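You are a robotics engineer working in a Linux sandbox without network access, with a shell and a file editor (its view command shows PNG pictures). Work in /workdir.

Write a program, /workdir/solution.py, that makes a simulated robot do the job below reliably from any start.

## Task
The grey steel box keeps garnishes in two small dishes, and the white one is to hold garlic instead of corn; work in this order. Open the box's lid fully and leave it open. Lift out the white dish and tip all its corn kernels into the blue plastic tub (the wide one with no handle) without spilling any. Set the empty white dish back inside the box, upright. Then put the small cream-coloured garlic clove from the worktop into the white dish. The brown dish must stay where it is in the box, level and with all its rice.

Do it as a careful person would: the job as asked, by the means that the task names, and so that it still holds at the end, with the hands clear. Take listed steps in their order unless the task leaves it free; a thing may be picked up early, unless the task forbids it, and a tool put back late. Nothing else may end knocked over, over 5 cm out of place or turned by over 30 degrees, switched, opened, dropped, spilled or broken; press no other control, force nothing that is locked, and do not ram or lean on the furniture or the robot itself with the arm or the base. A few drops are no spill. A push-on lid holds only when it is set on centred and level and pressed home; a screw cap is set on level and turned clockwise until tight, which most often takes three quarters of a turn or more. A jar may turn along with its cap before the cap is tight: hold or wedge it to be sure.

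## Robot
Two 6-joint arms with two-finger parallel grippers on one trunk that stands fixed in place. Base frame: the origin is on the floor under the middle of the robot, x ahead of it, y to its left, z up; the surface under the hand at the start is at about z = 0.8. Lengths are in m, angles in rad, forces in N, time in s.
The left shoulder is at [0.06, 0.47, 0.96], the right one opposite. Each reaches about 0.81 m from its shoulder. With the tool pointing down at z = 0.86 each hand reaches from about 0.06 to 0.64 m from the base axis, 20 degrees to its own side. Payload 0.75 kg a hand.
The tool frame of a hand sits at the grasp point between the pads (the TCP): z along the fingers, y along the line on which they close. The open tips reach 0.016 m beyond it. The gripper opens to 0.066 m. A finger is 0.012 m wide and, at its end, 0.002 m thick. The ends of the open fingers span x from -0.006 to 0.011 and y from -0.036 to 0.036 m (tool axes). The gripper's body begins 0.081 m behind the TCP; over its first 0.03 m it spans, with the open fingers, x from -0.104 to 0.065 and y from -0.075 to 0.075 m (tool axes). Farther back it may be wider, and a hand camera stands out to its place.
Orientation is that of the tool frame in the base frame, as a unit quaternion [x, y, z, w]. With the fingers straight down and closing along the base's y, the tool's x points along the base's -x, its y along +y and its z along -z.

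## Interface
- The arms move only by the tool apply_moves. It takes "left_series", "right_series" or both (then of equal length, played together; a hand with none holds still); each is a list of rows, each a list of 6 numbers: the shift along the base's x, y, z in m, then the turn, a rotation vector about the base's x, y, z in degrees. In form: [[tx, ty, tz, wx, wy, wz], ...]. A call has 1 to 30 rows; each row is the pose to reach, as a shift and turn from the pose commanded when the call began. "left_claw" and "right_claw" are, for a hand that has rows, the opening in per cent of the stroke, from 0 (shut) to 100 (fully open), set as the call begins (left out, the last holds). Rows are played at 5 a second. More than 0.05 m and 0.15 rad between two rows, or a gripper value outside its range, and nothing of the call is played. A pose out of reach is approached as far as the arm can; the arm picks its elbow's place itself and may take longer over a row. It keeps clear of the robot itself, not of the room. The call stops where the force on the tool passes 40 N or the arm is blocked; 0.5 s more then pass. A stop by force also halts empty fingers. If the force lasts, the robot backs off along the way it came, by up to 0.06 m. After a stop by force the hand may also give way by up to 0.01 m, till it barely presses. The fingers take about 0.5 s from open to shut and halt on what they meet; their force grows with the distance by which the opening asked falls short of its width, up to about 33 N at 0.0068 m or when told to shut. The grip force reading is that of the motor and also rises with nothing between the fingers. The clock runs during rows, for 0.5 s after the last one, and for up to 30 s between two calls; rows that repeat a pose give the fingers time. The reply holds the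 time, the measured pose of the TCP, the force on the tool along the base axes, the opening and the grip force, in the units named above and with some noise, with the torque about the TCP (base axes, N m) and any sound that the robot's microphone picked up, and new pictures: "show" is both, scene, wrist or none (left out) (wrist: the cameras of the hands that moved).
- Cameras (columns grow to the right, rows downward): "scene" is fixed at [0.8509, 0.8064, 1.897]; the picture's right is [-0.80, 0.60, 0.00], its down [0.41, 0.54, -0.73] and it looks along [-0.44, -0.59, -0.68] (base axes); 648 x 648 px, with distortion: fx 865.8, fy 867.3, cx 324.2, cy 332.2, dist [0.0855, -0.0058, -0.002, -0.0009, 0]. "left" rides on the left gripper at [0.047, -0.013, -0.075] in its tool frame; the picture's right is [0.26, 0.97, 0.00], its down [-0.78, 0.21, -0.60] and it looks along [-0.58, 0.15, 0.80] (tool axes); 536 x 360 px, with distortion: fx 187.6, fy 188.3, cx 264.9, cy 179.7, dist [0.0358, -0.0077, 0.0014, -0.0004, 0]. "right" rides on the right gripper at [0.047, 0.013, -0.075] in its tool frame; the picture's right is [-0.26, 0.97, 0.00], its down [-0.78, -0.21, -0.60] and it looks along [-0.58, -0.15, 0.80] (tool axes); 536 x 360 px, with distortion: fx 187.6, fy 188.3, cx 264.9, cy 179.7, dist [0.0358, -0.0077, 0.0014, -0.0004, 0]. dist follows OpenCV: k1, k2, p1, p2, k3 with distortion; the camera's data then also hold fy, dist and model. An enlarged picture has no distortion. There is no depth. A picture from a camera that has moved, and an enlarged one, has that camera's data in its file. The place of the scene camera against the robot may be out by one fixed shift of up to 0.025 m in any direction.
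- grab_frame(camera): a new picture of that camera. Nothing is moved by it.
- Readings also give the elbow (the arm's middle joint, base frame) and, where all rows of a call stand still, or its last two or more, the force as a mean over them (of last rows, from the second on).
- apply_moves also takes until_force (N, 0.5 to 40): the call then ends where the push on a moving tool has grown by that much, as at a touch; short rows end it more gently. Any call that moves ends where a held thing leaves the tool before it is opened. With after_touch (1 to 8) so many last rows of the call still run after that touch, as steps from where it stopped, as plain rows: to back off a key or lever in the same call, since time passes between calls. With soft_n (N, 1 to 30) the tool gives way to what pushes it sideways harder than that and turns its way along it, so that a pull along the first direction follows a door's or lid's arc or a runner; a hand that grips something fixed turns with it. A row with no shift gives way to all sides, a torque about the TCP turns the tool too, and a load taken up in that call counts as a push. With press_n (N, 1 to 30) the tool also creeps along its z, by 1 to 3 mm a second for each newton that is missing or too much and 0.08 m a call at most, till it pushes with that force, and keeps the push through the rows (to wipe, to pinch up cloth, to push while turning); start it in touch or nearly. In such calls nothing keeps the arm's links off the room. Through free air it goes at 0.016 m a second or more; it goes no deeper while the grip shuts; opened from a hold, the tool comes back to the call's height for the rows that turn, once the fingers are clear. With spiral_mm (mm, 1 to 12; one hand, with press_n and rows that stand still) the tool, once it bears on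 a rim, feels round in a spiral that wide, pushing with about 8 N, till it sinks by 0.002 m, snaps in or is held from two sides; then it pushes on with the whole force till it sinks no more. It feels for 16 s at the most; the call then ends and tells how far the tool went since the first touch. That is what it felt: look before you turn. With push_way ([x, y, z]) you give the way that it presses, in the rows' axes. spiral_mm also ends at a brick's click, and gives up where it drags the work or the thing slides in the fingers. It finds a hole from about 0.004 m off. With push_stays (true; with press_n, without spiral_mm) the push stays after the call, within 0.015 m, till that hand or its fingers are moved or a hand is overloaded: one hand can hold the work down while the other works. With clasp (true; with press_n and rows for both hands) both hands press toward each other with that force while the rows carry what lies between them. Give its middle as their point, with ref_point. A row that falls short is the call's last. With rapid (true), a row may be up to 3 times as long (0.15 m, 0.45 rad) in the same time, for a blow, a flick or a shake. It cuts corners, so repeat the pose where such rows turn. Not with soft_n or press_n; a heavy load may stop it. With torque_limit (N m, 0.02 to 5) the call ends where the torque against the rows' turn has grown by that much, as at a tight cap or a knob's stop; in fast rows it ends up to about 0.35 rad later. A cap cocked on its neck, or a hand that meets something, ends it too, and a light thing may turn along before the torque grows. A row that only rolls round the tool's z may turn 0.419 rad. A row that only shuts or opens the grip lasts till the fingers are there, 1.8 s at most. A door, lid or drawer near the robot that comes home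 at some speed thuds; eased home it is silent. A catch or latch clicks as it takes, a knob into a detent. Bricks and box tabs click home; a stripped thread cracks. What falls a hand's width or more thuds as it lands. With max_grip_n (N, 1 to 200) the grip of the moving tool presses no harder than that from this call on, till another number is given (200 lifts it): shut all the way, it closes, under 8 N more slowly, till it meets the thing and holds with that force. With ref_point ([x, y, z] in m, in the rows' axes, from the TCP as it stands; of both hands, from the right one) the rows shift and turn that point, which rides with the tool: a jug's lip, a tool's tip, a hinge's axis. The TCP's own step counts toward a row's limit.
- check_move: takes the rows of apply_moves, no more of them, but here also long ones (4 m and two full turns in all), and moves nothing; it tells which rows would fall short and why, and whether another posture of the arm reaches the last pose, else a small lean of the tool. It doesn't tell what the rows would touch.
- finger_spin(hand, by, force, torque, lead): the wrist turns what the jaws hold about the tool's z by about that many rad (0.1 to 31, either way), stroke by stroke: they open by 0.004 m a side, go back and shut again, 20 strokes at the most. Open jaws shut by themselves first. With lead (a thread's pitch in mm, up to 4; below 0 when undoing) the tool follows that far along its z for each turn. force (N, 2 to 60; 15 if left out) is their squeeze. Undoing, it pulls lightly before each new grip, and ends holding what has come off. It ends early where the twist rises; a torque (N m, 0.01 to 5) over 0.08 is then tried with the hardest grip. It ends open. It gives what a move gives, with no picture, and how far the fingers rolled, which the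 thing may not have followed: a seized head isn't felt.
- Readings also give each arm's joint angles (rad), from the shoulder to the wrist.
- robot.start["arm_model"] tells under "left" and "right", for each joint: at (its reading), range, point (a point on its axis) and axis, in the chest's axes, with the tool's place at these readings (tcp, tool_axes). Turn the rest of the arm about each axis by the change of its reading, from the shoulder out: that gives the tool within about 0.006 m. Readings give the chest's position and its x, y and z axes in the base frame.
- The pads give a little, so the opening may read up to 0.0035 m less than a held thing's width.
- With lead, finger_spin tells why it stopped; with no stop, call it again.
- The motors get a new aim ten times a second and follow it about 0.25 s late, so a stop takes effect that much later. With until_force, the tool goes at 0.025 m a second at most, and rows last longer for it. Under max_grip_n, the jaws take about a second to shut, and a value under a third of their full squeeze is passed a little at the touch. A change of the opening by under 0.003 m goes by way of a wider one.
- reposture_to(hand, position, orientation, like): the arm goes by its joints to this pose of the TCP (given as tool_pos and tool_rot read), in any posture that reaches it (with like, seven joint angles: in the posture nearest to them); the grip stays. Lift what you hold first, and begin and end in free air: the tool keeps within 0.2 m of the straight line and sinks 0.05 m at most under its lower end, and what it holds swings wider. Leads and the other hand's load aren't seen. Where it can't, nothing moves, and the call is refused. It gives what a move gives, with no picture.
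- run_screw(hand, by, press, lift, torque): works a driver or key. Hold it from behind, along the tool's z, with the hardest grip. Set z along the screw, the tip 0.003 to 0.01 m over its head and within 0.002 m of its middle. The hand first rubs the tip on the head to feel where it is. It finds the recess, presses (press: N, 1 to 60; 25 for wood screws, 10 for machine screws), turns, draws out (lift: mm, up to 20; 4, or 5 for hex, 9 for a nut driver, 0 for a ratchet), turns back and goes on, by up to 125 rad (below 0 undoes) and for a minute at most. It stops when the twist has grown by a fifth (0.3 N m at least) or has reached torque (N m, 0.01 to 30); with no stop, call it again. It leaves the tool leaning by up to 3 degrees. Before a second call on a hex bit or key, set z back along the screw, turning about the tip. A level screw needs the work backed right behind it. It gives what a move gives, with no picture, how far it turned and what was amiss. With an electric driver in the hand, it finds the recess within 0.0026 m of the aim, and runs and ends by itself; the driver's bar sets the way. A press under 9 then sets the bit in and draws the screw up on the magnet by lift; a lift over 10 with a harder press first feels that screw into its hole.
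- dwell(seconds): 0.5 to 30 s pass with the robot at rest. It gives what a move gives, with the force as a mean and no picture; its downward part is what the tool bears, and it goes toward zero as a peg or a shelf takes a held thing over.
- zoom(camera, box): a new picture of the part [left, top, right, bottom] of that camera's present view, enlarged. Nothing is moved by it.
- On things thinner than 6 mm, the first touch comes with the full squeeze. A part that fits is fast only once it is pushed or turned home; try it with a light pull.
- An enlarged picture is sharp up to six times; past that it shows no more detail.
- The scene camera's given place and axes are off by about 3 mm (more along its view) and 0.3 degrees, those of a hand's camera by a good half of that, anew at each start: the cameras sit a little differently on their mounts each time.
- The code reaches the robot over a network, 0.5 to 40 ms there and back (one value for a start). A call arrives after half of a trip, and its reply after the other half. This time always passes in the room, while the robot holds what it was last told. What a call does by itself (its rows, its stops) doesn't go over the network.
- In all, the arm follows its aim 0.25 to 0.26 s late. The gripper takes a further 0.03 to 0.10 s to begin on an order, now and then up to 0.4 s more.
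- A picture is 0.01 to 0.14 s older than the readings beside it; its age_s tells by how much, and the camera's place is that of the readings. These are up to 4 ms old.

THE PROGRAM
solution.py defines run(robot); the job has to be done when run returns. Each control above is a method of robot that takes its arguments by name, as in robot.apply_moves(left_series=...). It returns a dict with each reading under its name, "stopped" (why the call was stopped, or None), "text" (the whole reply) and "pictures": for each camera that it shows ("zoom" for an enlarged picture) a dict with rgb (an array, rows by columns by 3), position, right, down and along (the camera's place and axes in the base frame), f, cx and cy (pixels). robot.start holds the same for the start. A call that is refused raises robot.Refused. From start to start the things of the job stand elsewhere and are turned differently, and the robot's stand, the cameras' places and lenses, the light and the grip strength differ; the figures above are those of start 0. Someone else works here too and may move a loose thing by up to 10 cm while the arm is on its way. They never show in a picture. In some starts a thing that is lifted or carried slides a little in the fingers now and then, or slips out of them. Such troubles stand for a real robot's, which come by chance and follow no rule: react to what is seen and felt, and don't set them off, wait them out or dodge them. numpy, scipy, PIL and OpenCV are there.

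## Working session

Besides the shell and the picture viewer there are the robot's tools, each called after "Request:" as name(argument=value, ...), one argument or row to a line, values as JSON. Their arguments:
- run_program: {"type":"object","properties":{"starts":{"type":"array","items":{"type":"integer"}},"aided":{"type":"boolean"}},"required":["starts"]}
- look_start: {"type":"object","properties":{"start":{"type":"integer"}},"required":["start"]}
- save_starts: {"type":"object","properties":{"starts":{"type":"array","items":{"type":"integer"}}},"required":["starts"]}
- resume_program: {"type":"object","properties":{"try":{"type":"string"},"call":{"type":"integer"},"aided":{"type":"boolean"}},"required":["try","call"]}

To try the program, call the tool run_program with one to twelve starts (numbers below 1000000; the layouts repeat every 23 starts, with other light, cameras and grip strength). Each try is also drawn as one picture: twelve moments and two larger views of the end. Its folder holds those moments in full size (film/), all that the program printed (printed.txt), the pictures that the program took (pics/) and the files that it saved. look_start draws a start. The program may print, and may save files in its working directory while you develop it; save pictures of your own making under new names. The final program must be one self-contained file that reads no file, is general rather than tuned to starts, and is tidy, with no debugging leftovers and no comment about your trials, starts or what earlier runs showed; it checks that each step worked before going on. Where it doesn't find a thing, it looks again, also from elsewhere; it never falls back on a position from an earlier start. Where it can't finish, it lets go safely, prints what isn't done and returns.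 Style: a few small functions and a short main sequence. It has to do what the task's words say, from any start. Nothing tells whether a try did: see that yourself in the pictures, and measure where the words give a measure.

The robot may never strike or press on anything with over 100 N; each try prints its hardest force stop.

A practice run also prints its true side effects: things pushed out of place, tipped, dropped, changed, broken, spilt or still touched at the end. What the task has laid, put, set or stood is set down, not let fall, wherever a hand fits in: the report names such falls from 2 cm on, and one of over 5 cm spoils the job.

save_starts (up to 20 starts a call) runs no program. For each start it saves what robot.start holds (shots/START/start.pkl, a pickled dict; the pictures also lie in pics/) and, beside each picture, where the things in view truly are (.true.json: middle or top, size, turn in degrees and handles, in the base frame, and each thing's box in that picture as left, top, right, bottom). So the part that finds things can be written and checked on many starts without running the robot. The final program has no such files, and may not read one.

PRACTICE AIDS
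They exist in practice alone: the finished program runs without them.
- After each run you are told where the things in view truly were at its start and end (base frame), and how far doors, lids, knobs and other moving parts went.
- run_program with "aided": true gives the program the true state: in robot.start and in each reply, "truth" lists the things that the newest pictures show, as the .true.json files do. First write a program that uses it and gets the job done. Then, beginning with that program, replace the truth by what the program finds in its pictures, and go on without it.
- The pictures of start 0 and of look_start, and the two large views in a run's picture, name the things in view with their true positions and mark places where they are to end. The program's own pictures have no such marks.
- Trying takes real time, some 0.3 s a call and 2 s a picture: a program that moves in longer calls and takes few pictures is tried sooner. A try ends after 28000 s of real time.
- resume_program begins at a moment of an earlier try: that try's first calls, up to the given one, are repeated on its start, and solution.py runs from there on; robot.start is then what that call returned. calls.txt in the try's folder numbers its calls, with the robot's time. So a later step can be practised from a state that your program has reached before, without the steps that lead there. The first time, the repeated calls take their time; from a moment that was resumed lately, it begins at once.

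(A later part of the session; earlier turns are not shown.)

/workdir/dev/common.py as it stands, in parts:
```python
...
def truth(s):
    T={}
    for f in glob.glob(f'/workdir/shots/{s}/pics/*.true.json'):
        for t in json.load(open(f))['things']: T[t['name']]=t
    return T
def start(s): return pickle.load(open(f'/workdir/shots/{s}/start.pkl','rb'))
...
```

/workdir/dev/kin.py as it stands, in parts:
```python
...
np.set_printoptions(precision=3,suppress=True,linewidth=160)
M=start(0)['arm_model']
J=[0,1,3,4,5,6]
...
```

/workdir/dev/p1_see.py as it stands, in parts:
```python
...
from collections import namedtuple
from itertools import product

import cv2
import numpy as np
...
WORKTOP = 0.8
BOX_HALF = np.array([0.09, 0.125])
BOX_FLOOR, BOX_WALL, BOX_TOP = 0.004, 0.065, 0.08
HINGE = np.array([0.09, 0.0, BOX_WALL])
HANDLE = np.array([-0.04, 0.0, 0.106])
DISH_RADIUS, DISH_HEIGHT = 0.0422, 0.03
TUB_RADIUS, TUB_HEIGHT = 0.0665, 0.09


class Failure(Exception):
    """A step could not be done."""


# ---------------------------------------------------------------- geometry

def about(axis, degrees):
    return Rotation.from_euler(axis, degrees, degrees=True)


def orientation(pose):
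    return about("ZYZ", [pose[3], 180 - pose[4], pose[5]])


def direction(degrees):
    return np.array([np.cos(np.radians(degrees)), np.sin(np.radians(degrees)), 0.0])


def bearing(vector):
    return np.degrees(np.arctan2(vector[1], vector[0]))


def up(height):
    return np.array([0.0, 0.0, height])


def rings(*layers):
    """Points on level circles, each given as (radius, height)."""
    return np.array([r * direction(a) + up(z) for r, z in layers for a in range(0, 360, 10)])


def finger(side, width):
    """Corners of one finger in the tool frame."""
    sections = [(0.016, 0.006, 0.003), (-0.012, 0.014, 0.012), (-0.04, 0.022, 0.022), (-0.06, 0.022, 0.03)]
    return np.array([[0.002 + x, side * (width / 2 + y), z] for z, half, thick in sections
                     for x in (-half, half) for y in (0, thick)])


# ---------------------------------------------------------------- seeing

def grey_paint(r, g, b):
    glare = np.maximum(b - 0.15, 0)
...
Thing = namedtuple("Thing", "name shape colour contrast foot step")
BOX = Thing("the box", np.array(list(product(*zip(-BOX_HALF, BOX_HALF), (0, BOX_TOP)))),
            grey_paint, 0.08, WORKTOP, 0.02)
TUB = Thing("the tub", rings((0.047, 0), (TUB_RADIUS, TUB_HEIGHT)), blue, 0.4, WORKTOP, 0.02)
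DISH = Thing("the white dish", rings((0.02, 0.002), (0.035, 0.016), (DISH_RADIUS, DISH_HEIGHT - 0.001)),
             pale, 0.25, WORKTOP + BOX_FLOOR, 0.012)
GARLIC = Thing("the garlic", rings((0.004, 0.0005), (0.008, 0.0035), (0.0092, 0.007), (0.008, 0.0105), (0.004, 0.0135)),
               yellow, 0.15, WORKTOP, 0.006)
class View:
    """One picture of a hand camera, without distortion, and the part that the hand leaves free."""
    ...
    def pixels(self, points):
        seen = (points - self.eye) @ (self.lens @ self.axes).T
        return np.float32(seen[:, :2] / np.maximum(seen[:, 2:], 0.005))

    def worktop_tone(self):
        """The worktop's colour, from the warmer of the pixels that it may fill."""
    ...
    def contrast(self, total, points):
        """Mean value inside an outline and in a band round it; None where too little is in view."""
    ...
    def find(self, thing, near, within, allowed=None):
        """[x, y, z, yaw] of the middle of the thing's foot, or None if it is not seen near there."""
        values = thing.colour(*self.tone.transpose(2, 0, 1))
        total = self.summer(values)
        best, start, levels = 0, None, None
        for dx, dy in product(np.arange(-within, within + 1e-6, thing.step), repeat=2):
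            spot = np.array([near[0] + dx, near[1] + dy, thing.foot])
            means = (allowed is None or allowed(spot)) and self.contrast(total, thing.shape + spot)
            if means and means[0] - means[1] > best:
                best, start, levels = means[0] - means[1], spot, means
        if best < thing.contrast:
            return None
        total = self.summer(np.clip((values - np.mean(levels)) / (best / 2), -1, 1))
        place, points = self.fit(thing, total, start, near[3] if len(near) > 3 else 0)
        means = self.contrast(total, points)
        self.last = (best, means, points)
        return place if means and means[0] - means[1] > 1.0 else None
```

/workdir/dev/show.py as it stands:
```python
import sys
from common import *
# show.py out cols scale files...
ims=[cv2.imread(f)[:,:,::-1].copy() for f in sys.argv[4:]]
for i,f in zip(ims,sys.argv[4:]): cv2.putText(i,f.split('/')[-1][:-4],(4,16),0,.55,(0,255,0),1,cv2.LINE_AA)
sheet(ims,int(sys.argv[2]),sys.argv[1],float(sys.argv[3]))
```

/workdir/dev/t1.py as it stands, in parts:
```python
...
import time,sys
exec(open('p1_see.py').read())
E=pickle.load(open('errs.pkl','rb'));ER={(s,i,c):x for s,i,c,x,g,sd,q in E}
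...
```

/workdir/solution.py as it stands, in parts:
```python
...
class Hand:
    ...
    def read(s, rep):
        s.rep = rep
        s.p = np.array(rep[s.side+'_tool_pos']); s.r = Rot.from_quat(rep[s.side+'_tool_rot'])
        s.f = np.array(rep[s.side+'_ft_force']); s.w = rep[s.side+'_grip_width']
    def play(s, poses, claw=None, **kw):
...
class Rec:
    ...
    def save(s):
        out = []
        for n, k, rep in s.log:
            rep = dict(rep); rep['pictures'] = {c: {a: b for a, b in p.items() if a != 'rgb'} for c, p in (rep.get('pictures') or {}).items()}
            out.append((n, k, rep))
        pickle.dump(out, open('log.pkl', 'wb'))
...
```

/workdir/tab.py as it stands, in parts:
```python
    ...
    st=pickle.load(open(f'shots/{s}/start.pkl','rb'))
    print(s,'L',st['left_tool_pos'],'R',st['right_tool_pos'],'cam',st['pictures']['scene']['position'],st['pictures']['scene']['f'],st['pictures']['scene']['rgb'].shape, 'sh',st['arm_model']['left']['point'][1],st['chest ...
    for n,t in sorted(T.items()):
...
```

```bash
cd /workdir/dev; cat > p2_hand.py <<'E'

# ---------------------------------------------------------------- planning

def shifted(pose, shift):
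    return pose + np.r_[shift, 0, 0, 0]


def drawn_back(pose, distance):
    return shifted(pose, orientation(pose).apply([0, 0, -distance]))


def in_box(box, point):
    """A point given in the box's own frame, in the base frame."""
    return box[:3] + about("z", box[3]).apply(point)


def path(poses, step):
    """The rows that lead from the first pose through the others."""
    rows = []
    for a, b in zip(poses, poses[1:]):
        count = max(norm(b[:3] - a[:3]) / step, np.abs(b[3:] - a[3:]).sum() / 8, 1)
        rows += list(np.linspace(a, b, int(np.ceil(count)) + 1)[1:])
    return rows


def gripper(width):
    """Points on the fingers, the rail and the camera mounts, in the tool frame."""
    rail = product((-0.03, 0, 0.03), np.linspace(-0.075, 0.075, 11), (-0.081, -0.12))
    mounts = product(np.linspace(-0.104, 0.065, 12), (-0.03, 0, 0.03), (-0.081, -0.12))
    return np.vstack([finger(-1, width), finger(1, width), list(rail), list(mounts)])


def outside(points, low, high):
    gap = np.maximum(np.array(low) - points, points - high)
    return norm(np.maximum(gap, 0), axis=1) + np.minimum(gap.max(axis=1), 0)


def clearance(poses, body, box, tub):
    """The least distance from the body to the open box, the tub, the things behind and the robot's stand."""
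    points = np.vstack([orientation(pose).apply(body) + pose[:3] for pose in poses])
    local = about("z", -box[3]).apply(points - box[:3])
    inner = BOX_HALF - 0.003
    walls = np.maximum(outside(local, [*-BOX_HALF, -1], [*BOX_HALF, BOX_WALL]), -outside(local, [*-inner, -1], [*inner, 1]))
    hook = outside(local, [-0.123, -0.055, 0.015], [-0.09, 0.015, 0.05])
    behind = outside(local, [BOX_HALF[0], -1, 0], [1, 1, 0.26])
    stand = outside(points, [-1, -1, 0], [STAND_EDGE, 1, STAND_TOP])
    round_tub = np.maximum(norm(points[:, :2] - tub[:2], axis=1) - TUB_RADIUS, points[:, 2] - tub[2] - TUB_HEIGHT)
    return np.min([walls, hook, behind, stand, round_tub])


# ---------------------------------------------------------------- one arm

class Hand:
    """One arm with its gripper and camera."""

    def __init__(self, robot, side):
        self.robot, self.side = robot, side
        self.shoulder = np.add(robot.start["arm_model"][side]["point"][1], robot.start["chest position"])
        self.read(robot.start)
        self.pose, self.commanded = np.r_[self.position, 0, 0, 0], self.rotation
        self.white = None
        self.load = None

    def read(self, reply):
        self.position = np.array(reply[self.side + "_tool_pos"])
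        self.rotation = Rotation.from_quat(reply[self.side + "_tool_rot"])
        self.width = reply[self.side + "_grip_width"]

    def reaches(self, *poses):
        """Whether the arm can take these poses well inside its length and its wrist's ranges."""
        poses = np.array(poses)
        tool = orientation(poses.T)
        span = poses[:, :3] - tool.apply(up(WRIST_TO_TCP)) - self.shoulder
        length = norm(span, axis=1)
        if length.max() > ARM_LENGTH - 0.017 or length.min() < 0.23:
            return False
        slope = np.degrees(np.arcsin(span[:, 2] / length) - np.arccos(length / ARM_LENGTH))
        wrist = about("ZY", np.c_[bearing(span.T), 90 - slope]).inv() * tool
        twist, bend, spin = np.abs(wrist.as_euler("ZYZ", degrees=True)).T
        return twist.max() < 130 and bend.min() > 15 and bend.max() < 120 and spin.max() < 165

    def move(self, *poses, step=0.03, opening=None, **options):
        """Go through the poses. Returns whether a touch that was asked for ended the move."""
        if opening is not None:
            options[self.side + "_claw"] = 100 * opening / FULL_OPENING
        rows = path([self.pose, *poses], step)
        for first in range(0, len(rows), 22):
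            part = rows[first:first + 22]
            series = [[*(row - self.pose)[:3], *(orientation(row) * self.commanded.inv()).as_rotvec(degrees=True)]
                      for row in part]
            reply = self.robot.apply_moves(**{self.side + "_series": np.array(series).tolist()}, **options)
            self.read(reply)
            self.pose, self.commanded = part[-1], orientation(part[-1])
            if reply["stopped"] or "out of reach" in reply["text"]:
                nearest = min(part, key=lambda row: (orientation(row) * self.rotation.inv()).magnitude())
                self.pose, self.commanded = np.r_[self.position, nearest[3:]], self.rotation
            if reply["stopped"]:
                if "until_force" in options:
                    return True
                raise Failure(f"the {self.side} hand was stopped: {reply['stopped']}")
        return False

    def settle(self, pose, within=0.002, step=0.015, **options):
        """Move by what is missing, until the soft arm reads the wanted place."""
        for _ in range(4):
            lead = np.clip(self.pose[:3] - self.position, -0.025, 0.025)
            self.move(shifted(pose, lead), step=step, **options)
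            if norm(pose[:3] - self.position) < within:
                break

    def grip(self, opening, force=200):
        self.move(*[self.pose] * 5, opening=opening, max_grip_n=force)

    def travel(self, pose, **options):
        """Go to a pose by way of a height that clears everything on the worktop's front."""
        ends = [np.r_[p[:2], max(p[2], TRAVEL_HEIGHT), p[3:]] for p in (self.pose, pose)]
        self.move(*ends, pose, **options)

    def park(self):
        side = np.sign(self.shoulder[1])
        self.travel(np.array([0.3, 0.33 * side, 1.1, -30 * side, 0, 0]))

    def vantage(self, point, distance, square=False):
        """The most upright pose that points the fingers at a point from a distance."""
        heading = bearing(point[:3] - self.shoulder)
        poses = [drawn_back(np.r_[point[:3], heading, lean, heading * square], distance) for lean in range(0, 65, 5)]
        return next((pose for pose in poses if self.reaches(pose)), poses[-1])

    def look(self):
        reply = self.robot.grab_frame(camera=self.side)
        parts = [finger(-1, self.width), finger(1, self.width)] + ([] if self.load is None else [self.load])
        view = View(reply["pictures"][self.side], self.position, [self.rotation.apply(p) + self.position for p in parts])
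        if self.white is None:
            self.white = view.worktop_tone()
        view.tone -= self.white
        return view

    def search(self, thing, near, within, distance, **options):
        """Look for a thing from above where it should be, and if need be from round about."""
        for dx, dy in ((0, 0), (-0.06, 0), (0.06, 0), (0, 0.12), (0, -0.12)):
            point = np.array([near[0] + dx, near[1] + dy, thing.foot + thing.shape[:, 2].max()])
            self.travel(self.vantage(point, distance, square=thing is BOX))
            place = self.look().find(thing, near, within, **options)
            if place is not None:
                return place
        raise Failure(f"{thing.name} was not found")

    def home_in(self, thing, place, offset, heights):
        """Come down on a pose that is fixed to a thing, and look again at each height on the way."""
        for height in heights:
            for _ in range(3):
                self.settle(shifted(offset, place[:3] + up(height)), within=0.006)
                seen = self.look().find(thing, place, 0.024)
                if seen is None:
                    raise Failure(f"{thing.name} is no longer where it was")
                moved, place = norm(seen[:2] - place[:2]), seen
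                if moved < 0.012:
                    break
        return place

E
cat > p3_job.py <<'E'

# ---------------------------------------------------------------- the lid

def on_lid(box, point, angle):
    """Where a point, given in the box's frame with the lid shut, is with the lid opened by the angle."""
    return in_box(box, HINGE + about("y", angle).apply(point - HINGE))


def find_box(hand):
    rough = hand.search(BOX, [0.43, -0.1], 0.16, 0.24)
    return hand.search(BOX, rough, 0.04, 0.19)


def lift_lid_by_handle(hand, box):
    def hold(angle):
        return drawn_back(np.r_[on_lid(box, HANDLE, angle), 90 + box[3], 25, 0], 0.002)

    hand.travel(drawn_back(hold(0), 0.06), opening=0.04)
    hand.settle(hold(0), within=0.004)
    hand.grip(0, force=15)
    if not 0.004 < hand.width < 0.014:
        raise Failure("the lid's handle was missed")
    hand.move(*[hold(angle) for angle in np.linspace(0, 48, 13)[1:]])
    if hand.width < 0.004:
        raise Failure("the lid's handle slipped out")


def open_lid(left, right, job):
    """The right hand raises the lid by its handle, then the left one swings it over from beneath."""
    job.box = find_box(left)
    left.park()
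    lift_lid_by_handle(right, find_box(right))

    def under(angle):
        return np.r_[on_lid(job.box, HINGE + [-0.14, 0.08, 0], angle), job.box[3] - 28, 57, 0]

    left.move(shifted(under(30), [-0.08, 0.06, 0.1]), shifted(under(30), [-0.05, 0.02, 0.01]), opening=0)
    left.move(under(30), under(35), step=0.015)
    right.grip(0.025)
    right.move(shifted(right.pose, [0.01, -0.02, 0.05]))
    right.park()
    left.move(*[under(angle) for angle in np.linspace(35, 91, 16)[1:]])
    left.move(shifted(left.pose, [-0.12, 0.04, 0.04]), opening=FULL_OPENING)
    job.dish = find_corn_dish(left, job.box)


# ---------------------------------------------------------------- the corn

def find_corn_dish(hand, box):
    def within_box(spot):
        return np.all(np.abs(about("z", -box[3]).apply(spot - box[:3])[:2]) < BOX_HALF)

    corn = hand.search(CORN, in_box(box, [0, 0.03, 0]), 0.12, 0.19, allowed=within_box)
    return hand.search(DISH, corn, 0.024, 0.17)


def plan_pinch(hand, job):
    """A pose, relative to the dish's foot, with one finger inside the rim and the other outside."""
    heading = bearing(job.dish[:3] - hand.shoulder)
    options = []
    for side, lean, veer, flip in product(range(140, 200, 8), range(12, 32, 3), (-15, 0, 15, 30), FLIPS):
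        rim = PINCH_RADIUS * direction(side) + up(DISH_HEIGHT + PINCH_ABOVE_RIM)
        offset = np.r_[rim, heading + veer, lean, heading + veer - side + 270 - flip]
        pose = shifted(offset, job.dish[:3])
        if hand.reaches(pose, shifted(pose, up(LIFT))):
            room = clearance([pose], gripper(PINCH_OPENING), job.box, job.tub)
            wall_slope = lean * np.cos(np.radians(heading + veer + 180 - side))
            options.append((min(room, 0.012) - 0.0006 * abs(wall_slope - 18), room, offset))
    if not options:
        raise Failure("the white dish is out of reach")
    best = max(options, key=lambda option: option[0])
    print('pinch', best)
    return best[2]


def lift_dish(hand, job):
    """Take the dish by its rim. Returns the pose in which it stood in the box."""
    offset = plan_pinch(hand, job)
    hand.travel(shifted(offset, job.dish[:3] + up(LIFT)), opening=PINCH_OPENING)
    job.dish = hand.home_in(DISH, job.dish, offset, (LIFT, 0.03))
    hand.settle(shifted(offset, job.dish[:3]), step=0.008)
    hand.grip(0)
    if not 0.002 < hand.width < 0.014:
        raise Failure("the dish's rim was missed")
    held = np.r_[hand.position, offset[3:]]
    hand.load = orientation(held).inv().apply(1.2 * DISH.shape + job.dish[:3] - held[:3])
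    hand.settle(shifted(held, up(LIFT)), within=0.008, step=0.012)
    return held


def pouring_poses(offset, tub, heading):
    """Poses that tip the held dish about its far lip over the middle of the tub."""
    lip = DISH_RADIUS * direction(offset[3]) + up(DISH_HEIGHT)
    lip_in_tool = orientation(offset).inv().apply(lip - offset[:3])
    poses = []
    for tip, ahead, height in POUR:
        pose = np.r_[tub[:3] + ahead * direction(heading) + up(TUB_HEIGHT + height), heading, offset[4] - tip, offset[5]]
        poses.append(shifted(pose, -orientation(pose).apply(lip_in_tool)))
    return poses


def plan_pour(hand, offset, job):
    options = []
    for heading in range(-270, 140, 10):
        poses = pouring_poses(offset, job.tub, heading)
        if abs(heading - offset[5] - bearing(job.tub[:3] - hand.shoulder)) < 170 and hand.reaches(*poses):
            room = clearance(poses, gripper(0.008), job.box, job.tub)
            options.append((min(room, 0.03) - 0.00003 * abs(heading - offset[3]), room, heading))
    if not options:
        raise Failure("the tub is out of reach")
    print('pour', max(options))
    return max(options)[2]


def pour(hand, offset, job):
    for _ in range(3):
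        heading = plan_pour(hand, offset, job)
        poses = pouring_poses(offset, job.tub, heading)
        hand.move(poses[0], step=0.02)
        hand.settle(poses[0], within=0.006)
        seen = hand.look().find(TUB, job.tub, 0.12)
        print('tub', job.tub, seen)
        if seen is None:
            raise Failure("the tub is no longer where it was")
        moved, job.tub = norm(seen[:2] - job.tub[:2]), seen
        if moved < 0.02:
            break
    poses = pouring_poses(offset, job.tub, heading)
    for pose in poses[1:]:
        hand.settle(pose, within=0.008)
        hand.look()
    hand.move(*[hand.pose + [0, 0, 0, 0, swing, 0] for swing in (7, 0, 7, 0, 0, 0)])
    hand.look()
    hand.move(*poses[::-1])


def set_dish_down(hand, held):
    hand.move(shifted(held, up(LIFT)), step=0.02)
    hand.settle(shifted(held, up(0.02)), within=0.003)
    hand.look()
    hand.settle(held, step=0.008)
    hand.grip(PINCH_OPENING)
    hand.load = None
    hand.move(shifted(held, up(LIFT)), step=0.015)


def empty_dish(hand, job):
    job.tub = hand.search(TUB, [0.4, 0.22], 0.2, 0.22)
    held = lift_dish(hand, job)
    pour(hand, shifted(held, -job.dish[:3]), job)
    set_dish_down(hand, held)
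    job.dish = hand.search(DISH, job.dish, 0.036, 0.14)


# ---------------------------------------------------------------- the garlic

def plan_reach(hand, point, job, opening):
    """The roomiest upright pose for the fingers at a point: (merit, pose), or None."""
    toward = bearing(point - hand.shoulder)
    body = gripper(opening)
    options = []
    for lean, veer, spin in product((0, 10, 20, 30), range(-60, 90, 30), range(-150, 180, 30)):
        pose = np.r_[point, toward + veer, lean, veer + spin]
        if (lean or not veer) and hand.reaches(pose, shifted(pose, up(LIFT))):
            sideways = abs(orientation(pose).apply([0, 1, 0])[2])
            room = clearance([pose], body, job.box, job.tub)
            options.append((min(room, 0.018) - 0.0002 * lean - 0.04 * sideways - 0.00001 * abs(spin), room, pose))
    return max(options, key=lambda option: option[0], default=None)


def add_garlic(left, right, job):
    def on_worktop(spot):
        return clearance([np.r_[spot, 0, 0, 0]], np.zeros((1, 3)), job.box, job.tub) > 0.005 and \
            outside(about("z", -job.box[3]).apply([spot - job.box[:3]]), [*-BOX_HALF, -1], [*BOX_HALF, 1])[0] > 0

    garlic = left.search(GARLIC, [0.31, 0.05], 0.2, 0.25, allowed=on_worktop)
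    plans = [(plan_reach(h, garlic[:3] + up(GARLIC_GRIP), job, GARLIC_OPENING), h) for h in (left, right)]
    print('garlic', garlic, [p[0] for p in plans])
    plan, hand = max(((p, h) for p, h in plans if p), key=lambda entry: entry[0][0] + 0.004 * (entry[1] is left))
    if hand is right:
        left.park()
        job.dish = right.search(DISH, job.dish, 0.036, 0.14)
    offset = shifted(plan[2], -garlic[:3])
    hand.travel(shifted(plan[2], up(LIFT)), opening=GARLIC_OPENING)
    garlic = hand.home_in(GARLIC, garlic, offset, (LIFT, 0.025))
    hand.settle(shifted(offset, garlic[:3]), step=0.008)
    hand.look()
    hand.grip(0, force=12)
    hand.settle(shifted(offset, garlic[:3] + up(LIFT)), within=0.01)
    hand.look()
    if not 0.008 < hand.width < 0.026:
        raise Failure("the garlic was missed")
    drop = plan_reach(hand, job.dish[:3] + up(GARLIC_GRIP + 0.008), job, hand.width + 0.008)
    print('drop', drop)
    offset = shifted(drop[2], -job.dish[:3])
    hand.travel(shifted(drop[2], up(LIFT)))
    job.dish = hand.home_in(DISH, job.dish, offset, (LIFT,))
    hand.settle(shifted(offset, job.dish[:3]), within=0.003, step=0.01)
    hand.grip(hand.width + 0.01)
    hand.move(shifted(offset, job.dish[:3] + up(LIFT)), step=0.015)
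    hand.travel(hand.vantage(job.dish[:3] + up(0.03), 0.14))
    print('in dish', hand.look().find(GARLIC, job.dish, 0.024))


def run(robot):
    left, right = Hand(robot, "left"), Hand(robot, "right")
    job = SimpleNamespace()
    left.park()
    right.park()
    try:
        open_lid(left, right, job)
        empty_dish(left, job)
        add_garlic(left, right, job)
    except Failure as failure:
        print("Not done:", failure)
    left.park()
    right.park()
E
python - <<'E'
s=open('p1_see.py').read()
s=s.replace("from itertools import product\n","from itertools import product\nfrom types import SimpleNamespace\n")
s=s.replace("TUB_RADIUS, TUB_HEIGHT = 0.0665, 0.09\n","""TUB_RADIUS, TUB_HEIGHT = 0.0665, 0.09

ARM_LENGTH, WRIST_TO_TCP, FULL_OPENING = 0.606, 0.2, 0.066
STAND_EDGE, STAND_TOP = 0.19, 0.835
TRAVEL_HEIGHT = 0.95
LIFT = 0.085
PINCH_RADIUS, PINCH_ABOVE_RIM, PINCH_OPENING = 0.042, 0.003, 0.02
GARLIC_GRIP, GARLIC_OPENING = 0.017, 0.04
FLIPS = (0,)
POUR = [(15, 0.03, 0.045), (45, 0.015, 0.035), (80, 0, 0.02), (115, -0.005, 0.015)]
""")
s=s.replace('return about("ZYZ", [pose[3], 180 - pose[4], pose[5]])','return about("ZYZ", np.transpose([pose[3], 180 - pose[4], pose[5]]))')
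old=s[s.index('    sections = [(0.016'):s.index('\n\n# ---------------------------------------------------------------- seeing')]
s=s.replace(old,'''    return np.array([[0.002 + x * min(0.006 + 0.3 * back, 0.022), side * (width / 2 + y * (0.003 + 0.34 * back)), 0.016 - back]
                     for back in np.linspace(0, 0.076, 9) for x in (-1, 1) for y in (0, 1)])
''')
s=s.replace('GARLIC = Thing(','CORN = Thing("the corn", rings((0.028, 0.015)), yellow, 0.1, WORKTOP + BOX_FLOOR, 0.01)\nGARLIC = Thing(')
s=s.replace("means = (allowed is None or allowed(spot)) and self.contrast(total, thing.shape + spot)\n            if means and means[0] - means[1] > best:",
"means = self.contrast(total, thing.shape + spot)\n            if means and means[0] - means[1] > best and (allowed is None or allowed(spot)):")
open('p1_see.py','w').write(s)
E
cat > p9_dev.py <<'E'


# ================= dev wrapper
import pickle, builtins, traceback
np.set_printoptions(precision=4, suppress=True, linewidth=200)
def print(*a):
    with open('mylog.txt', 'a') as f: builtins.print(*a, file=f)
    if a and isinstance(a[0], str) and a[0][:1].isupper(): builtins.print(*a)
class Rec:
    def __init__(s, robot):
        s.r = robot; s.log = [('start', {}, robot.start)]; s.start = robot.start; s.Refused = robot.Refused
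    def __getattr__(s, n):
        def f(**k):
            rep = getattr(s.r, n)(**k); s.log.append((n, k, rep)); _S['n'] = len(s.log)-1; _S['rep'] = rep; return rep
        return f
    def save(s):
        out = []
        for n, k, rep in s.log:
            rep = dict(rep); rep['pictures'] = {c: {a: b for a, b in p.items() if a != 'rgb'} for c, p in (rep.get('pictures') or {}).items()}
            out.append((n, k, rep))
        pickle.dump(out, open('log.pkl', 'wb')); pickle.dump(_S['finds'], open('finds.pkl', 'wb'))
_S = {'n': 0, 'finds': []}
_run, _move, _find, _look = run, Hand.move, View.find, Hand.look
def _m(s, *p, **k):
    try: return _move(s, *p, **k)
    finally:
        r = _S['rep']
        print(_S['n'], s.side[0], 't%.0f' % r['t'], 'to', np.round(p[-1][:3], 4), np.round(p[-1][3:]), 'err', ((s.position-p[-1][:3])*1000).round(1), 'F', np.round(r[s.side+'_ft_force']), 'w', s.width, r['stopped'] or '', 'REACH '+r['text'].split('out of reach')[1][:150] if 'out of reach' in r['text'] else '')
def _l(s):
    v = _look(s); v.n = _S['n']; v.white = s.white; v.side = s.side; v.truth = _S['rep'].get('truth'); v.last = None
    v.im = (np.exp(v.tone+s.white)-4).clip(0, 255).astype(np.uint8); v.im[~v.free] //= 2
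    cv2.imwrite('v%03d.jpg' % v.n, v.im[:240, :, ::-1]); return v
def _f(v, thing, near, within, *a, **k):
    v.last = None; r = _find(v, thing, near, within, *a, **k)
    if v.last: cv2.polylines(v.im, [cv2.convexHull(np.int32(np.clip(v.pixels(v.last[2]), -3000, 3000)*16))], True, (0, 255, 0) if r is not None else (255, 0, 0), 1, cv2.LINE_AA, 4)
    cv2.imwrite('v%03d.jpg' % v.n, v.im[:240, :, ::-1])
    nm = {'the box': 'cash box', 'the tub': 'plastic tub', 'the garlic': 'garlic clove'}.get(thing.name, 'dip dish')
    T = [np.r_[t['centre'][:2], t['foot_top_z'][0]] for t in (v.truth or []) if t['name'] == nm]
    e = None if r is None or not T else (min((r[:3]-t for t in T), key=norm)*1000).round(1)
    print('  see', v.n, v.side[0], thing.name, r, 'vs truth', e, v.last and (round(v.last[0], 2), np.round(v.last[1] or 0, 2)))
    _S['finds'].append(dict(n=v.n, thing=thing.name, near=near, within=within, r=r, white=v.white, free=np.packbits(v.free), tcp=v.tcp, side=v.side))
    return r
Hand.move, View.find, Hand.look = _m, _f, _l
def run(robot):
    robot = Rec(robot)
    try: _run(robot)
    except Exception: builtins.print(traceback.format_exc()[-700:])
    finally: robot.save()
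E
cat > mk.sh <<'E'
cd /workdir/dev; cat p1_see.py p2_hand.py p3_job.py > core.py; cat core.py p9_dev.py > ../solution.py; python -m pyflakes core.py 2>/dev/null
E
sh mk.sh; cat > t2.py <<'E'
from common import *
exec(open('core.py').read())
np.set_printoptions(precision=3,suppress=True,linewidth=200)
import sys
class Fake:
    def __init__(s,st): s.start=st
import builtins
out=[]
def print(*a): out.append(a)
for s in range(23):
    T=truth(s);L=Hand(Fake(start(s)),'left');R=Hand(Fake(start(s)),'right')
    g=lambda n:np.r_[T[n]['centre'][:2],.8,0]
    job=SimpleNamespace(box=g('cash box'),tub=g('plastic tub'));job.dish=job.box+[0,.058,.004,0]
    line=f'{s} box{job.box[:2]} tub{job.tub[:2]}'
    for FLIPS in((0,),(180,)):
        try:
            o=plan_pinch(L,job);line+=f' | side {bearing(o)%360:.0f} {o[3:].round()} room {out[-1][1][1]*1000:.0f}'
            h=plan_pour(L,o,job);line+=f' pour {h} {out[-1][1][1]*1000:.0f}'
        except Failure as e: line+=str(e)
    for H in(L,R):
        p=plan_reach(H,g('garlic clove')[:3]+up(.017),job,.04);d=plan_reach(H,job.dish[:3]+up(.025),job,.025)
        line+=' |'+(' -' if p is None else ' l%.0f %.0f'%(p[2][4],p[1]*1000))+(' -' if d is None else ' l%.0f %.0f'%(d[2][4],d[1]*1000))
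    builtins.print(line)
E
time python t2.py
```

```text
0 box[ 0.43 -0.12] tub[0.366 0.185] | side 164 [-70.  15.  36.] room 10 pour -130 28 | side 164 [ -55.   21. -129.] room 6 pour -130 36 | l20 15 l30 13 | l0 10 l0 20
1 box[ 0.43 -0.12] tub[0.337 0.235] | side 164 [-70.  15.  36.] room 10 pour 80 28 | side 164 [ -55.   21. -129.] room 6 pour -130 37 | l10 26 l30 13 | l0 19 l0 20
2 box[ 0.48 -0.12] tub[0.47  0.133] | side 172 [-67.  27.  31.] room 6 pour -130 21 | side 172 [ -52.   24. -134.] room 2 pour -130 -17 | l0 25 - | l20 46 l10 20
3 box[ 0.43 -0.12] tub[0.401 0.122] | side 164 [-70.  15.  36.] room 10 pour -140 28 | side 172 [ -40.   18. -122.] room 6 pour -180 -10 | l10 16 l30 10 | l0 16 l0 20
4 box[ 0.43 -0.07] tub[0.394 0.143] | side 172 [-53.  15.  45.] room 9 pour -140 29 | side 156 [ -53.   12. -119.] room 9 pour -180 4 | l0 24 l20 5 | l0 25 l10 23
5 box[ 0.43 -0.12] tub[0.36  0.222] | side 164 [-70.  15.  36.] room 10 pour -130 28 | side 164 [ -55.   21. -129.] room 6 pour -130 37 | l20 18 l30 13 | l10 -1 l0 20
6 box[ 0.43 -0.12] tub[0.437 0.136] | side 164 [-70.  15.  36.] room 10 pour -130 17 | side 164 [ -55.   21. -129.] room 6 pour -130 -31 | l0 17 l30 10 | l10 22 l0 20
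7 box[ 0.43 -0.07] tub[0.308 0.249] | side 164 [-68.  15.  38.] room 10 pour 50 28 | side 164 [ -68.   24. -142.] room 7 pour -130 35 | l0 8 l20 16 | l20 21 l10 23
8 box[ 0.43 -0.12] tub[0.358 0.152] | side 164 [-70.  15.  36.] room 10 pour -140 27 | side 164 [ -55.   21. -129.] room 6 pour -140 31 | l10 17 l30 10 | l10 17 l0 20
9 box[ 0.43 -0.07] tub[0.367 0.228] | side 164 [-67.  15.  39.] room 10 pour -130 28 | side 164 [ -67.   24. -141.] room 7 pour -120 35 | l0 27 l20 16 | l10 20 l10 23
10 box[ 0.43 -0.17] tub[0.451 0.193] | side 164 [-58.  27.  48.] room 4 pour -120 -5 | side 172 [ -73.   30. -155.] room 7 pour -120 -24 | l0 23 - | l10 19 l0 19
11 box[ 0.43 -0.07] tub[0.398 0.319] | side 164 [-67.  15.  39.] room 10 pour -120 28 | side 164 [ -67.   24. -141.] room 7 pour -110 31 | l0 24 l20 16 | l30 9 l10 23
12 box[ 0.43 -0.17] tub[0.374 0.176] | side 164 [-58.  27.  48.] room 4 pour -130 45 | side 172 [ -73.   30. -155.] room 7 pour -120 38 | l0 33 - | l0 29 l0 19
13 box[ 0.43 -0.07] tub[0.437 0.161] | side 164 [-67.  15.  39.] room 10 pour -140 11 | side 172 [ -37.   18. -119.] room 6 pour -130 -25 | l0 28 l20 15 | l0 26 l10 23
14 box[ 0.48 -0.12] tub[0.414 0.251] | side 172 [-67.  27.  31.] room 6 pour -110 40 | side 164 [ -67.   24. -141.] room 7 pour -120 36 | l0 27 - | l0 30 l10 20
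15 box[ 0.43 -0.17] tub[0.32  0.188] | side 164 [-58.  27.  48.] room 4 pour -130 45 | side 172 [ -73.   30. -155.] room 7 pour -130 38 | l0 26 - | l0 22 l0 19
16 box[ 0.43 -0.12] tub[0.434 0.171] | side 164 [-70.  15.  36.] room 10 pour -130 20 | side 164 [ -55.   21. -129.] room 6 pour -260 -25 | l20 8 l30 13 | l0 -0 l0 20
17 box[ 0.43 -0.07] tub[0.331 0.301] | side 164 [-67.  15.  39.] room 10 pour 70 28 | side 164 [ -67.   24. -141.] room 7 pour -110 35 | l0 25 l20 16 | l20 12 l10 23
18 box[ 0.43 -0.07] tub[0.339 0.264] | side 164 [-67.  15.  39.] room 10 pour 80 28 | side 164 [ -67.   24. -141.] room 7 pour -120 35 | l0 33 l20 16 | l0 21 l10 23
19 box[ 0.43 -0.07] tub[0.321 0.278] | side 164 [-67.  15.  39.] room 10 pour 70 28 | side 164 [ -67.   24. -141.] room 7 pour -120 35 | l0 24 l20 16 | l0 24 l10 23
20 box[ 0.43 -0.02] tub[0.458 0.303] | side 164 [-64.  15.  42.] room 10 pour -110 7 | side 164 [ -64.   27. -138.] room 6 pour -110 -32 | l0 19 l10 24 | l0 21 l20 18
21 box[ 0.48 -0.12] tub[0.423 0.224] | side 172 [-67.  27.  31.] room 6 pour -120 40 | side 164 [ -67.   24. -141.] room 7 pour -120 36 | l0 33 - | l0 32 l10 20
22 box[ 0.43 -0.07] tub[0.372 0.29 ] | side 164 [-67.  15.  39.] room 10 pour -120 28 | side 164 [ -67.   24. -141.] room 7 pour -110 35 | l10 19 l20 16 | - l10 23
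real	0m23.563s
user	0m23.255s
sys	0m0.260s
```

Request:
run_program(
  starts=[1],
  aided=true,
)

```text
start 1: the program ran to its end; ended at 74 s after 38 calls; force stops 0; side effects: dish is still touched; picture: runs/008_start1/film.png
truly, at the start (base frame, m): cash box lid middle [0.429, -0.12, 0.873], turned to -0.0 degrees (shut 0.0, open 100.0); plastic tub middle [0.337, 0.235, 0.845], turned -77.0 degrees; garlic clove middle [0.278, -0.071, 0.807], turned 143.0 degrees; cash box hook middle [0.331, -0.131, 0.834], turned to 80.0 degrees (shut 0.0, open 80.0); cash box middle [0.43, -0.12, 0.832], turned -90.0 degrees; press lever middle [0.65, -0.1, 0.997], turned to 115.0 degrees (shut -14.0, open 115.0); press plate middle [0.647, 0.215, 0.933], turned to 105.0 degrees (shut 0.0, open 105.0)
truly, at the end (base frame, m): cash box lid middle [0.544, -0.12, 0.953], turned to 100.0 degrees (shut 0.0, open 100.0); dip dish middle [0.315, 0.36, 1.072], turned -3.0 degrees; plastic tub middle [0.337, 0.235, 0.845], turned -77.0 degrees; cash box top [0.431, -0.121, 0.804], turned -89.0 degrees; garlic clove middle [0.278, -0.071, 0.807], turned 143.0 degrees; dip dish middle [0.431, -0.181, 0.819], turned -90.0 degrees; cash box hook middle [0.332, -0.132, 0.834], turned to 80.0 degrees (shut 0.0, open 80.0); kitchen scale tare button middle [0.544, 0.365, 0.819], slid to -0.0 (shut 0.0, open 0.002); cash box middle [0.431, -0.121, 0.832], turned -89.0 degrees; press plate middle [0.647, 0.215, 0.933], turned to 105.0 degrees (shut 0.0, open 105.0); press lever middle [0.65, -0.1, 0.997], turned to 115.0 degrees (shut -14.0, open 115.0); kitchen scale middle [0.63, 0.42, 0.809], turned -90.0 degrees
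truly, parts that move: cash box lid turns from 0 (shut) to 100 (open) degrees: -0 at the start, -0 to 100 on the way, 100 at the end; cash box hook turns from 0 (shut) to 80 (open) degrees: 80 at the start, 80 to 80 on the way, 80 at the end; press lever turns from -14 (shut) to 115 (open) degrees: 115 at the start, 115 to 115 on the way, 115 at the end; press plate turns from 0 (shut) to 105 (open) degrees: 105 at the start, 105 to 105 on the way, 105 at the end; kitchen scale tare button slides from 0 (shut) to 2 (open) mm: -0 at the start, -0 to -0 on the way, -0 at the end; second utensil cabinet drawer slides from 0 (shut) to 475 (open) mm: 0 at the start, 0 to 0 on the way, 0 at the end
Not done: the dish's rim was missed
```

```bash
cd /workdir/runs/008_start1; cut -c1-175 mylog.txt; python ../../dev/show.py /tmp/a.png 3 1 v*.jpg
```

```text
1 l t3 to [0.3  0.33 1.1 ] [-30.   0.   0.] err [ 0.2 -0.7  2.5] F [11. -9.  9.] w 0.0659  
2 r t5 to [ 0.3  -0.33  1.1 ] [30.  0.  0.] err [ 0.   1.3 -0.6] F [10.  7.  8.] w 0.066  
3 l t9 to [ 0.3748 -0.0149  1.0975] [-57.  25. -57.] err [-0.3  5.2 -0.2] F [-16.  26. -15.] w 0.0659  
  see 4 l the box [ 0.4394 -0.1173  0.7913 -2.0487] vs truth [ 9.4  2.7 -8.7] (np.float64(0.19), array([ 0.93, -0.82]))
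5 l t11 to [ 0.3878 -0.0375  1.0445] [-57.  30. -57.] err [1.4 3.2 3.6] F [ 5. -5.  8.] w 0.0659  
  see 6 l the box [ 0.4396 -0.1168  0.7907 -1.8449] vs truth [ 9.6  3.2 -9.3] (np.float64(0.18), array([ 0.92, -0.83]))
7 l t15 to [0.3  0.33 1.1 ] [-30.   0.   0.] err [ 2.4 -1.2  2.5] F [12. -8.  6.] w 0.0659  
8 r t18 to [ 0.4005 -0.1295  1.1164] [45. 10. 45.] err [-0.4 -2.8 -1.1] F [-16. -17. -15.] w 0.066  
  see 9 r the box [ 0.4297 -0.1202  0.7947 -1.2451] vs truth [-0.3 -0.2 -5.3] (np.float64(0.2), array([ 0.93, -0.87]))
10 r t20 to [ 0.4177 -0.1316  1.0693] [43.  5. 43.] err [-1.7  0.1  2.8] F [4. 5. 8.] w 0.066  
  see 11 r the box [ 0.4303 -0.1199  0.7948 -1.2473] vs truth [ 0.3  0.1 -5.2] (np.float64(0.2), array([ 0.93, -0.84]))
12 r t24 to [ 0.3898 -0.1452  0.957 ] [89. 25.  0.] err [-1.9 -1.5 -4.3] F [10.  9.  4.] w 0.0402  
13 r t26 to [ 0.3922 -0.1183  0.907 ] [89. 25.  0.] err [-1.1 -4.6  4. ] F [3. 2. 6.] w 0.0402  
14 r t26 to [ 0.3914 -0.1153  0.8986] [89. 25.  0.] err [-0.7 -4.   3.4] F [5. 2. 8.] w 0.0402  
15 r t30 to [ 0.3914 -0.1153  0.8986] [89. 25.  0.] err [-1.6 -3.7  1.5] F [ 1. -1.  6.] w 0.0043  
16 r t33 to [ 0.4638 -0.1214  0.9857] [89. 25.  0.] err [-8.2 -0.8 -3.6] F [-19. -10.  -7.] w 0.0043  
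17 l t36 to [ 0.361  -0.0159  0.9357] [-30.  57.   0.] err [-4.9  5.4  1.1] F [-6. 15.  2.] w 0.0  
18 l t38 to [ 0.4175 -0.0361  0.936 ] [-30.  57.   0.] err [-3.5  5.9 -3. ] F [-8. 14.  2.] w 0.0  
19 r t40 to [ 0.4638 -0.1214  0.9857] [89. 25.  0.] err [-6.7 -1.2 -3.2] F [3. 2. 1.] w 0.0253  
20 r t41 to [ 0.4738 -0.1414  1.0357] [89. 25.  0.] err [ -2.7  -2.9 -11.9] F [-12.  -6.  -8.] w 0.0253  
21 r t44 to [ 0.3  -0.33  1.1 ] [30.  0.  0.] err [ 1.   1.3 -0.6] F [10.  6.  5.] w 0.0253  
22 l t48 to [ 0.5346 -0.0398  0.9957] [-30.  57.   0.] err [-3.7  2.3 -3.6] F [-16.  22.  -3.] w 0.0  
23 l t50 to [0.4146 0.0002 1.0357] [-30.  57.   0.] err [  1.1  -1.3 -15.9] F [ 10. -17.  -1.] w 0.066  
24 l t52 to [ 0.4039 -0.0332  0.9975] [-56.  20.   0.] err [-3.4  2.9 -0.9] F [-19.  26. -10.] w 0.066  
  see 25 l the corn [ 0.4296 -0.0737  0.7913  0.4204] vs truth [ -1.4  -8.7 -12.7] (np.float64(0.29), array([ 0.67, -0.89]))
26 l t54 to [ 0.3969 -0.0256  0.9927] [-56.  20.   0.] err [ -0.8   1.8 -21.8] F [ 20. -27.   6.] w 0.066  
  see 27 l the white dish [ 0.4312 -0.0643  0.805   1.229 ] vs truth [0.2 0.7 1. ] (np.float64(0.55), array([ 0.78, -0.8 ]))
28 l t57 to [0.4  0.22 1.11] [-36.   0.   0.] err [  5.   -0.2 -13.2] F [ -2.   0. -10.] w 0.066  
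  see 29 l the tub [0.3341 0.2392 0.7967 0.1983] vs truth [-2.9  4.2 -3.3] (np.float64(0.68), array([ 0.93, -0.98]))
pinch (np.float64(0.005279210946030189), np.float64(0.006153588104156726), array([ -0.0356,   0.0223,   0.033 , -55.214 ,  18.    ,  66.786 ]))
30 l t62 to [ 0.3956 -0.042   0.923 ] [-55.  18.  67.] err [0.8 2.5 6.1] F [ 3. -4.  6.] w 0.0198  
31 l t63 to [ 0.3949 -0.0446  0.9169] [-55.  18.  67.] err [0.4 2.9 5.6] F [ 6. -5.  8.] w 0.0198  
  see 32 l the white dish [ 0.4321 -0.0651  0.8041  0.9019] vs truth [ 1.1 -0.1  0.1] (np.float64(0.44), array([ 0.71, -0.86]))
33 l t65 to [ 0.3961 -0.0457  0.8615] [-55.  18.  67.] err [-0.7  4.5  4.4] F [ 4. -5.  6.] w 0.0198  
  see 34 l the white dish [ 0.4328 -0.0631  0.8028 -3.5325] vs truth [ 1.8  1.9 -1.2] (np.float64(0.42), array([ 0.64, -0.85]))
35 l t66 to [ 0.3979 -0.0453  0.8314] [-55.  18.  67.] err [-1.6  3.1  4.6] F [ 2. -6.  5.] w 0.0198  
36 l t68 to [ 0.3979 -0.0453  0.8314] [-55.  18.  67.] err [-0.8  2.8  3.2] F [ 2. -4.  7.] w 0.002  
Not done: the dish's rim was missed
37 l t73 to [0.3  0.33 1.1 ] [-30.   0.   0.] err [ 4.2 -2.   1.9] F [12. -8.  6.] w 0.0021  
38 r t74 to [ 0.3  -0.33  1.1 ] [30.  0.  0.] err [-1.2 -0.6 -0.4] F [3. 1. 0.] w 0.0253  
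```

View /tmp/a.png

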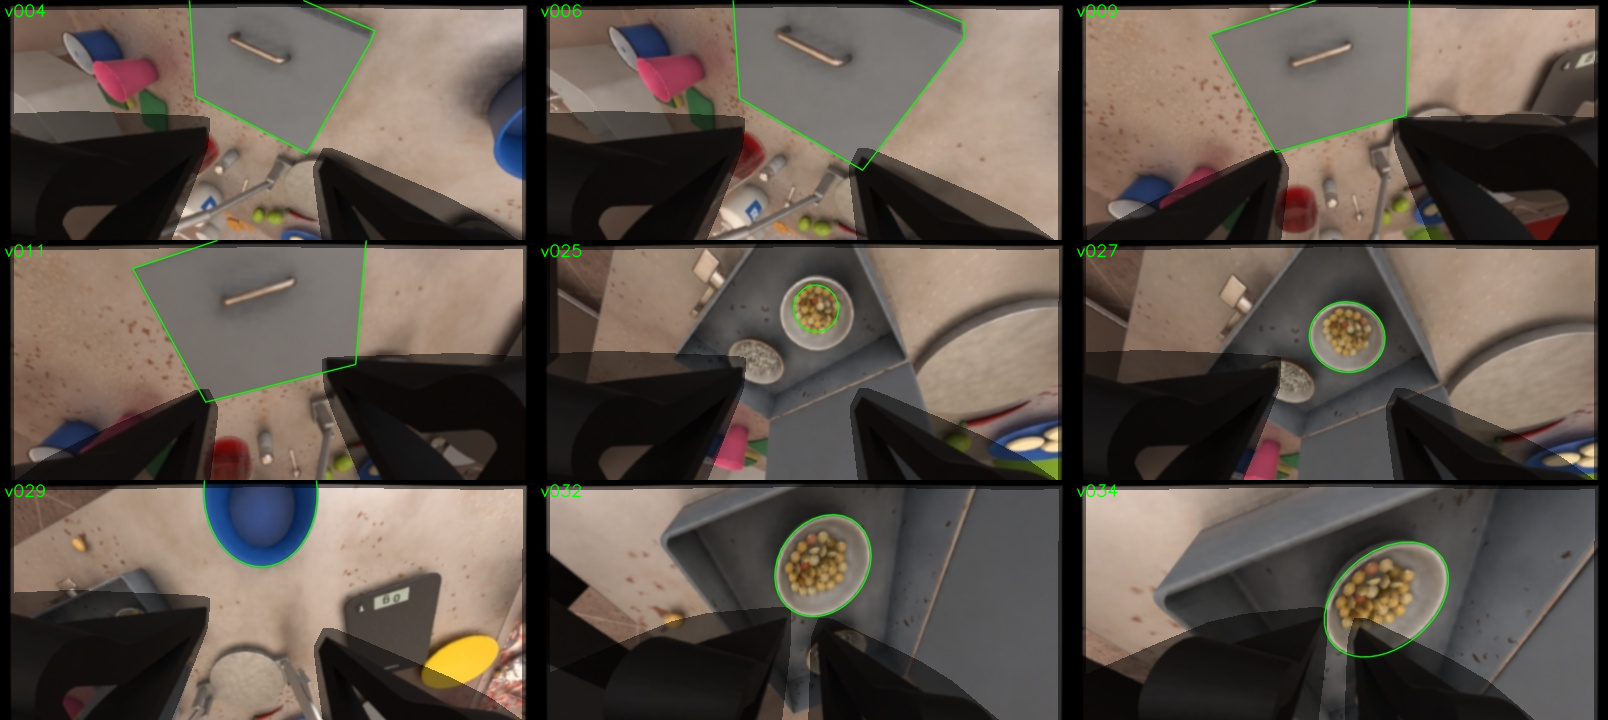

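```bash
cd /workdir/dev; sed -i 's/if not 0.002 < hand.width < 0.014/if not 0.0008 < hand.width < 0.014/; s/if not 0.004 < hand.width < 0.014/if not 0.002 < hand.width < 0.014/; s/if hand.width < 0.004:/if hand.width < 0.002:/' p3_job.py; sed -i "s/(round(v.last\[0\], 2), np.round(v.last\[1\] or 0, 2))/np.round([v.last[0], *(v.last[1] or (0,0))], 2).tolist()/" p9_dev.py; sed -i 's/^Hand.move, View.find/np.set_printoptions(legacy="1.25")\nHand.move, View.find/' p9_dev.py; sh mk.sh
```

```text
(no output)
```

Request:
run_program(
  starts=[1],
  aided=true,
)

```text
start 1: the program ran to its end; ended at 85 s after 45 calls; force stops 0; side effects: dish is still touched; picture: runs/009_start1/film.png
truly, at the start (base frame, m): cash box lid middle [0.429, -0.12, 0.873], turned to -0.0 degrees (shut 0.0, open 100.0); plastic tub middle [0.337, 0.235, 0.845], turned -77.0 degrees; garlic clove middle [0.278, -0.071, 0.807], turned 143.0 degrees; cash box hook middle [0.331, -0.131, 0.834], turned to 80.0 degrees (shut 0.0, open 80.0); cash box middle [0.43, -0.12, 0.832], turned -90.0 degrees; press lever middle [0.65, -0.1, 0.997], turned to 115.0 degrees (shut -14.0, open 115.0); press plate middle [0.647, 0.215, 0.933], turned to 105.0 degrees (shut 0.0, open 105.0)
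truly, at the end (base frame, m): cash box lid middle [0.544, -0.121, 0.953], turned to 100.0 degrees (shut 0.0, open 100.0); dip dish middle [0.31, 0.363, 1.067], turned -2.0 degrees; plastic tub middle [0.337, 0.235, 0.845], turned -77.0 degrees; cash box top [0.431, -0.121, 0.804], turned -90.0 degrees; garlic clove middle [0.278, -0.071, 0.807], turned 143.0 degrees; dip dish middle [0.431, -0.181, 0.819], turned -90.0 degrees; cash box hook middle [0.332, -0.131, 0.834], turned to 80.0 degrees (shut 0.0, open 80.0); kitchen scale tare button middle [0.544, 0.365, 0.819], slid to -0.0 (shut 0.0, open 0.002); cash box middle [0.431, -0.121, 0.832], turned -90.0 degrees; press plate middle [0.647, 0.215, 0.933], turned to 105.0 degrees (shut 0.0, open 105.0); press lever middle [0.65, -0.1, 0.997], turned to 115.0 degrees (shut -14.0, open 115.0); kitchen scale middle [0.63, 0.42, 0.809], turned -90.0 degrees
truly, parts that move: cash box lid turns from 0 (shut) to 100 (open) degrees: -0 at the start, -0 to 100 on the way, 100 at the end; cash box hook turns from 0 (shut) to 80 (open) degrees: 80 at the start, 80 to 80 on the way, 80 at the end; press lever turns from -14 (shut) to 115 (open) degrees: 115 at the start, 115 to 115 on the way, 115 at the end; press plate turns from 0 (shut) to 105 (open) degrees: 105 at the start, 105 to 105 on the way, 105 at the end; kitchen scale tare button slides from 0 (shut) to 2 (open) mm: -0 at the start, -0 to -0 on the way, -0 at the end; second utensil cabinet drawer slides from 0 (shut) to 475 (open) mm: 0 at the start, 0 to 0 on the way, 0 at the end
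Not done: the tub is no longer where it was
```

```bash
cd /workdir/runs/009_start1; tail -n +37 mylog.txt | cut -c1-175 ; python ../../dev/show.py /tmp/a.png 2 1 pics/043_left.png v043.jpg; ls pics | tail -4
```

```text
36 l t68 to [ 0.398  -0.0455  0.8323] [-70.  18.  52.] err [-0.6  3.3  3.8] F [-6.  8.  4.] w 0.0019  
37 l t70 to [ 0.398  -0.0455  0.9173] [-70.  18.  52.] err [ -4.5   7.6 -31.2] F [ -2.   4. -10.] w 0.0019  
38 l t72 to [ 0.4019 -0.0498  0.9461] [-70.  18.  52.] err [-2.7  4.2 -6.9] F [-19.  25.  -8.] w 0.0019  
39 l t72 to [ 0.4001 -0.0464  0.928 ] [-70.  18.  52.] err [ -2.6   4.5 -18.9] F [ 18. -25.   1.] w 0.0019  
40 l t74 to [ 0.4    -0.0467  0.94  ] [-70.  18.  52.] err [ -2.7   5.3 -21.6] F [-9. 11. -9.] w 0.0019  
pour (0.028204672543051437, 0.031760327108325104, -130)
41 l t78 to [0.341  0.2879 0.9539] [-130.    3.   52.] err [ 0.8  0.7 -1.7] F [14. -9. -1.] w 0.0019  
42 l t78 to [0.3401 0.2872 0.9556] [-130.    3.   52.] err [ 0.5  2.2 -2. ] F [12. -7. -3.] w 0.0021  
  see 43 l the tub None vs truth None [0.6, 0.0, 0.0]
tub [ 0.3342  0.2391  0.7968 -0.1776] None
Not done: the tub is no longer where it was
44 l t84 to [0.3  0.33 1.1 ] [-30.   0.   0.] err [ 0.6  0.4 -3.6] F [  0.  -2. -11.] w 0.0021  
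45 r t85 to [ 0.3  -0.33  1.1 ] [30.  0.  0.] err [-1.7 -0.3 -0.3] F [ 2.  2. -1.] w 0.0254  
043_left.json
043_left.png
054_left.json
054_left.png
```

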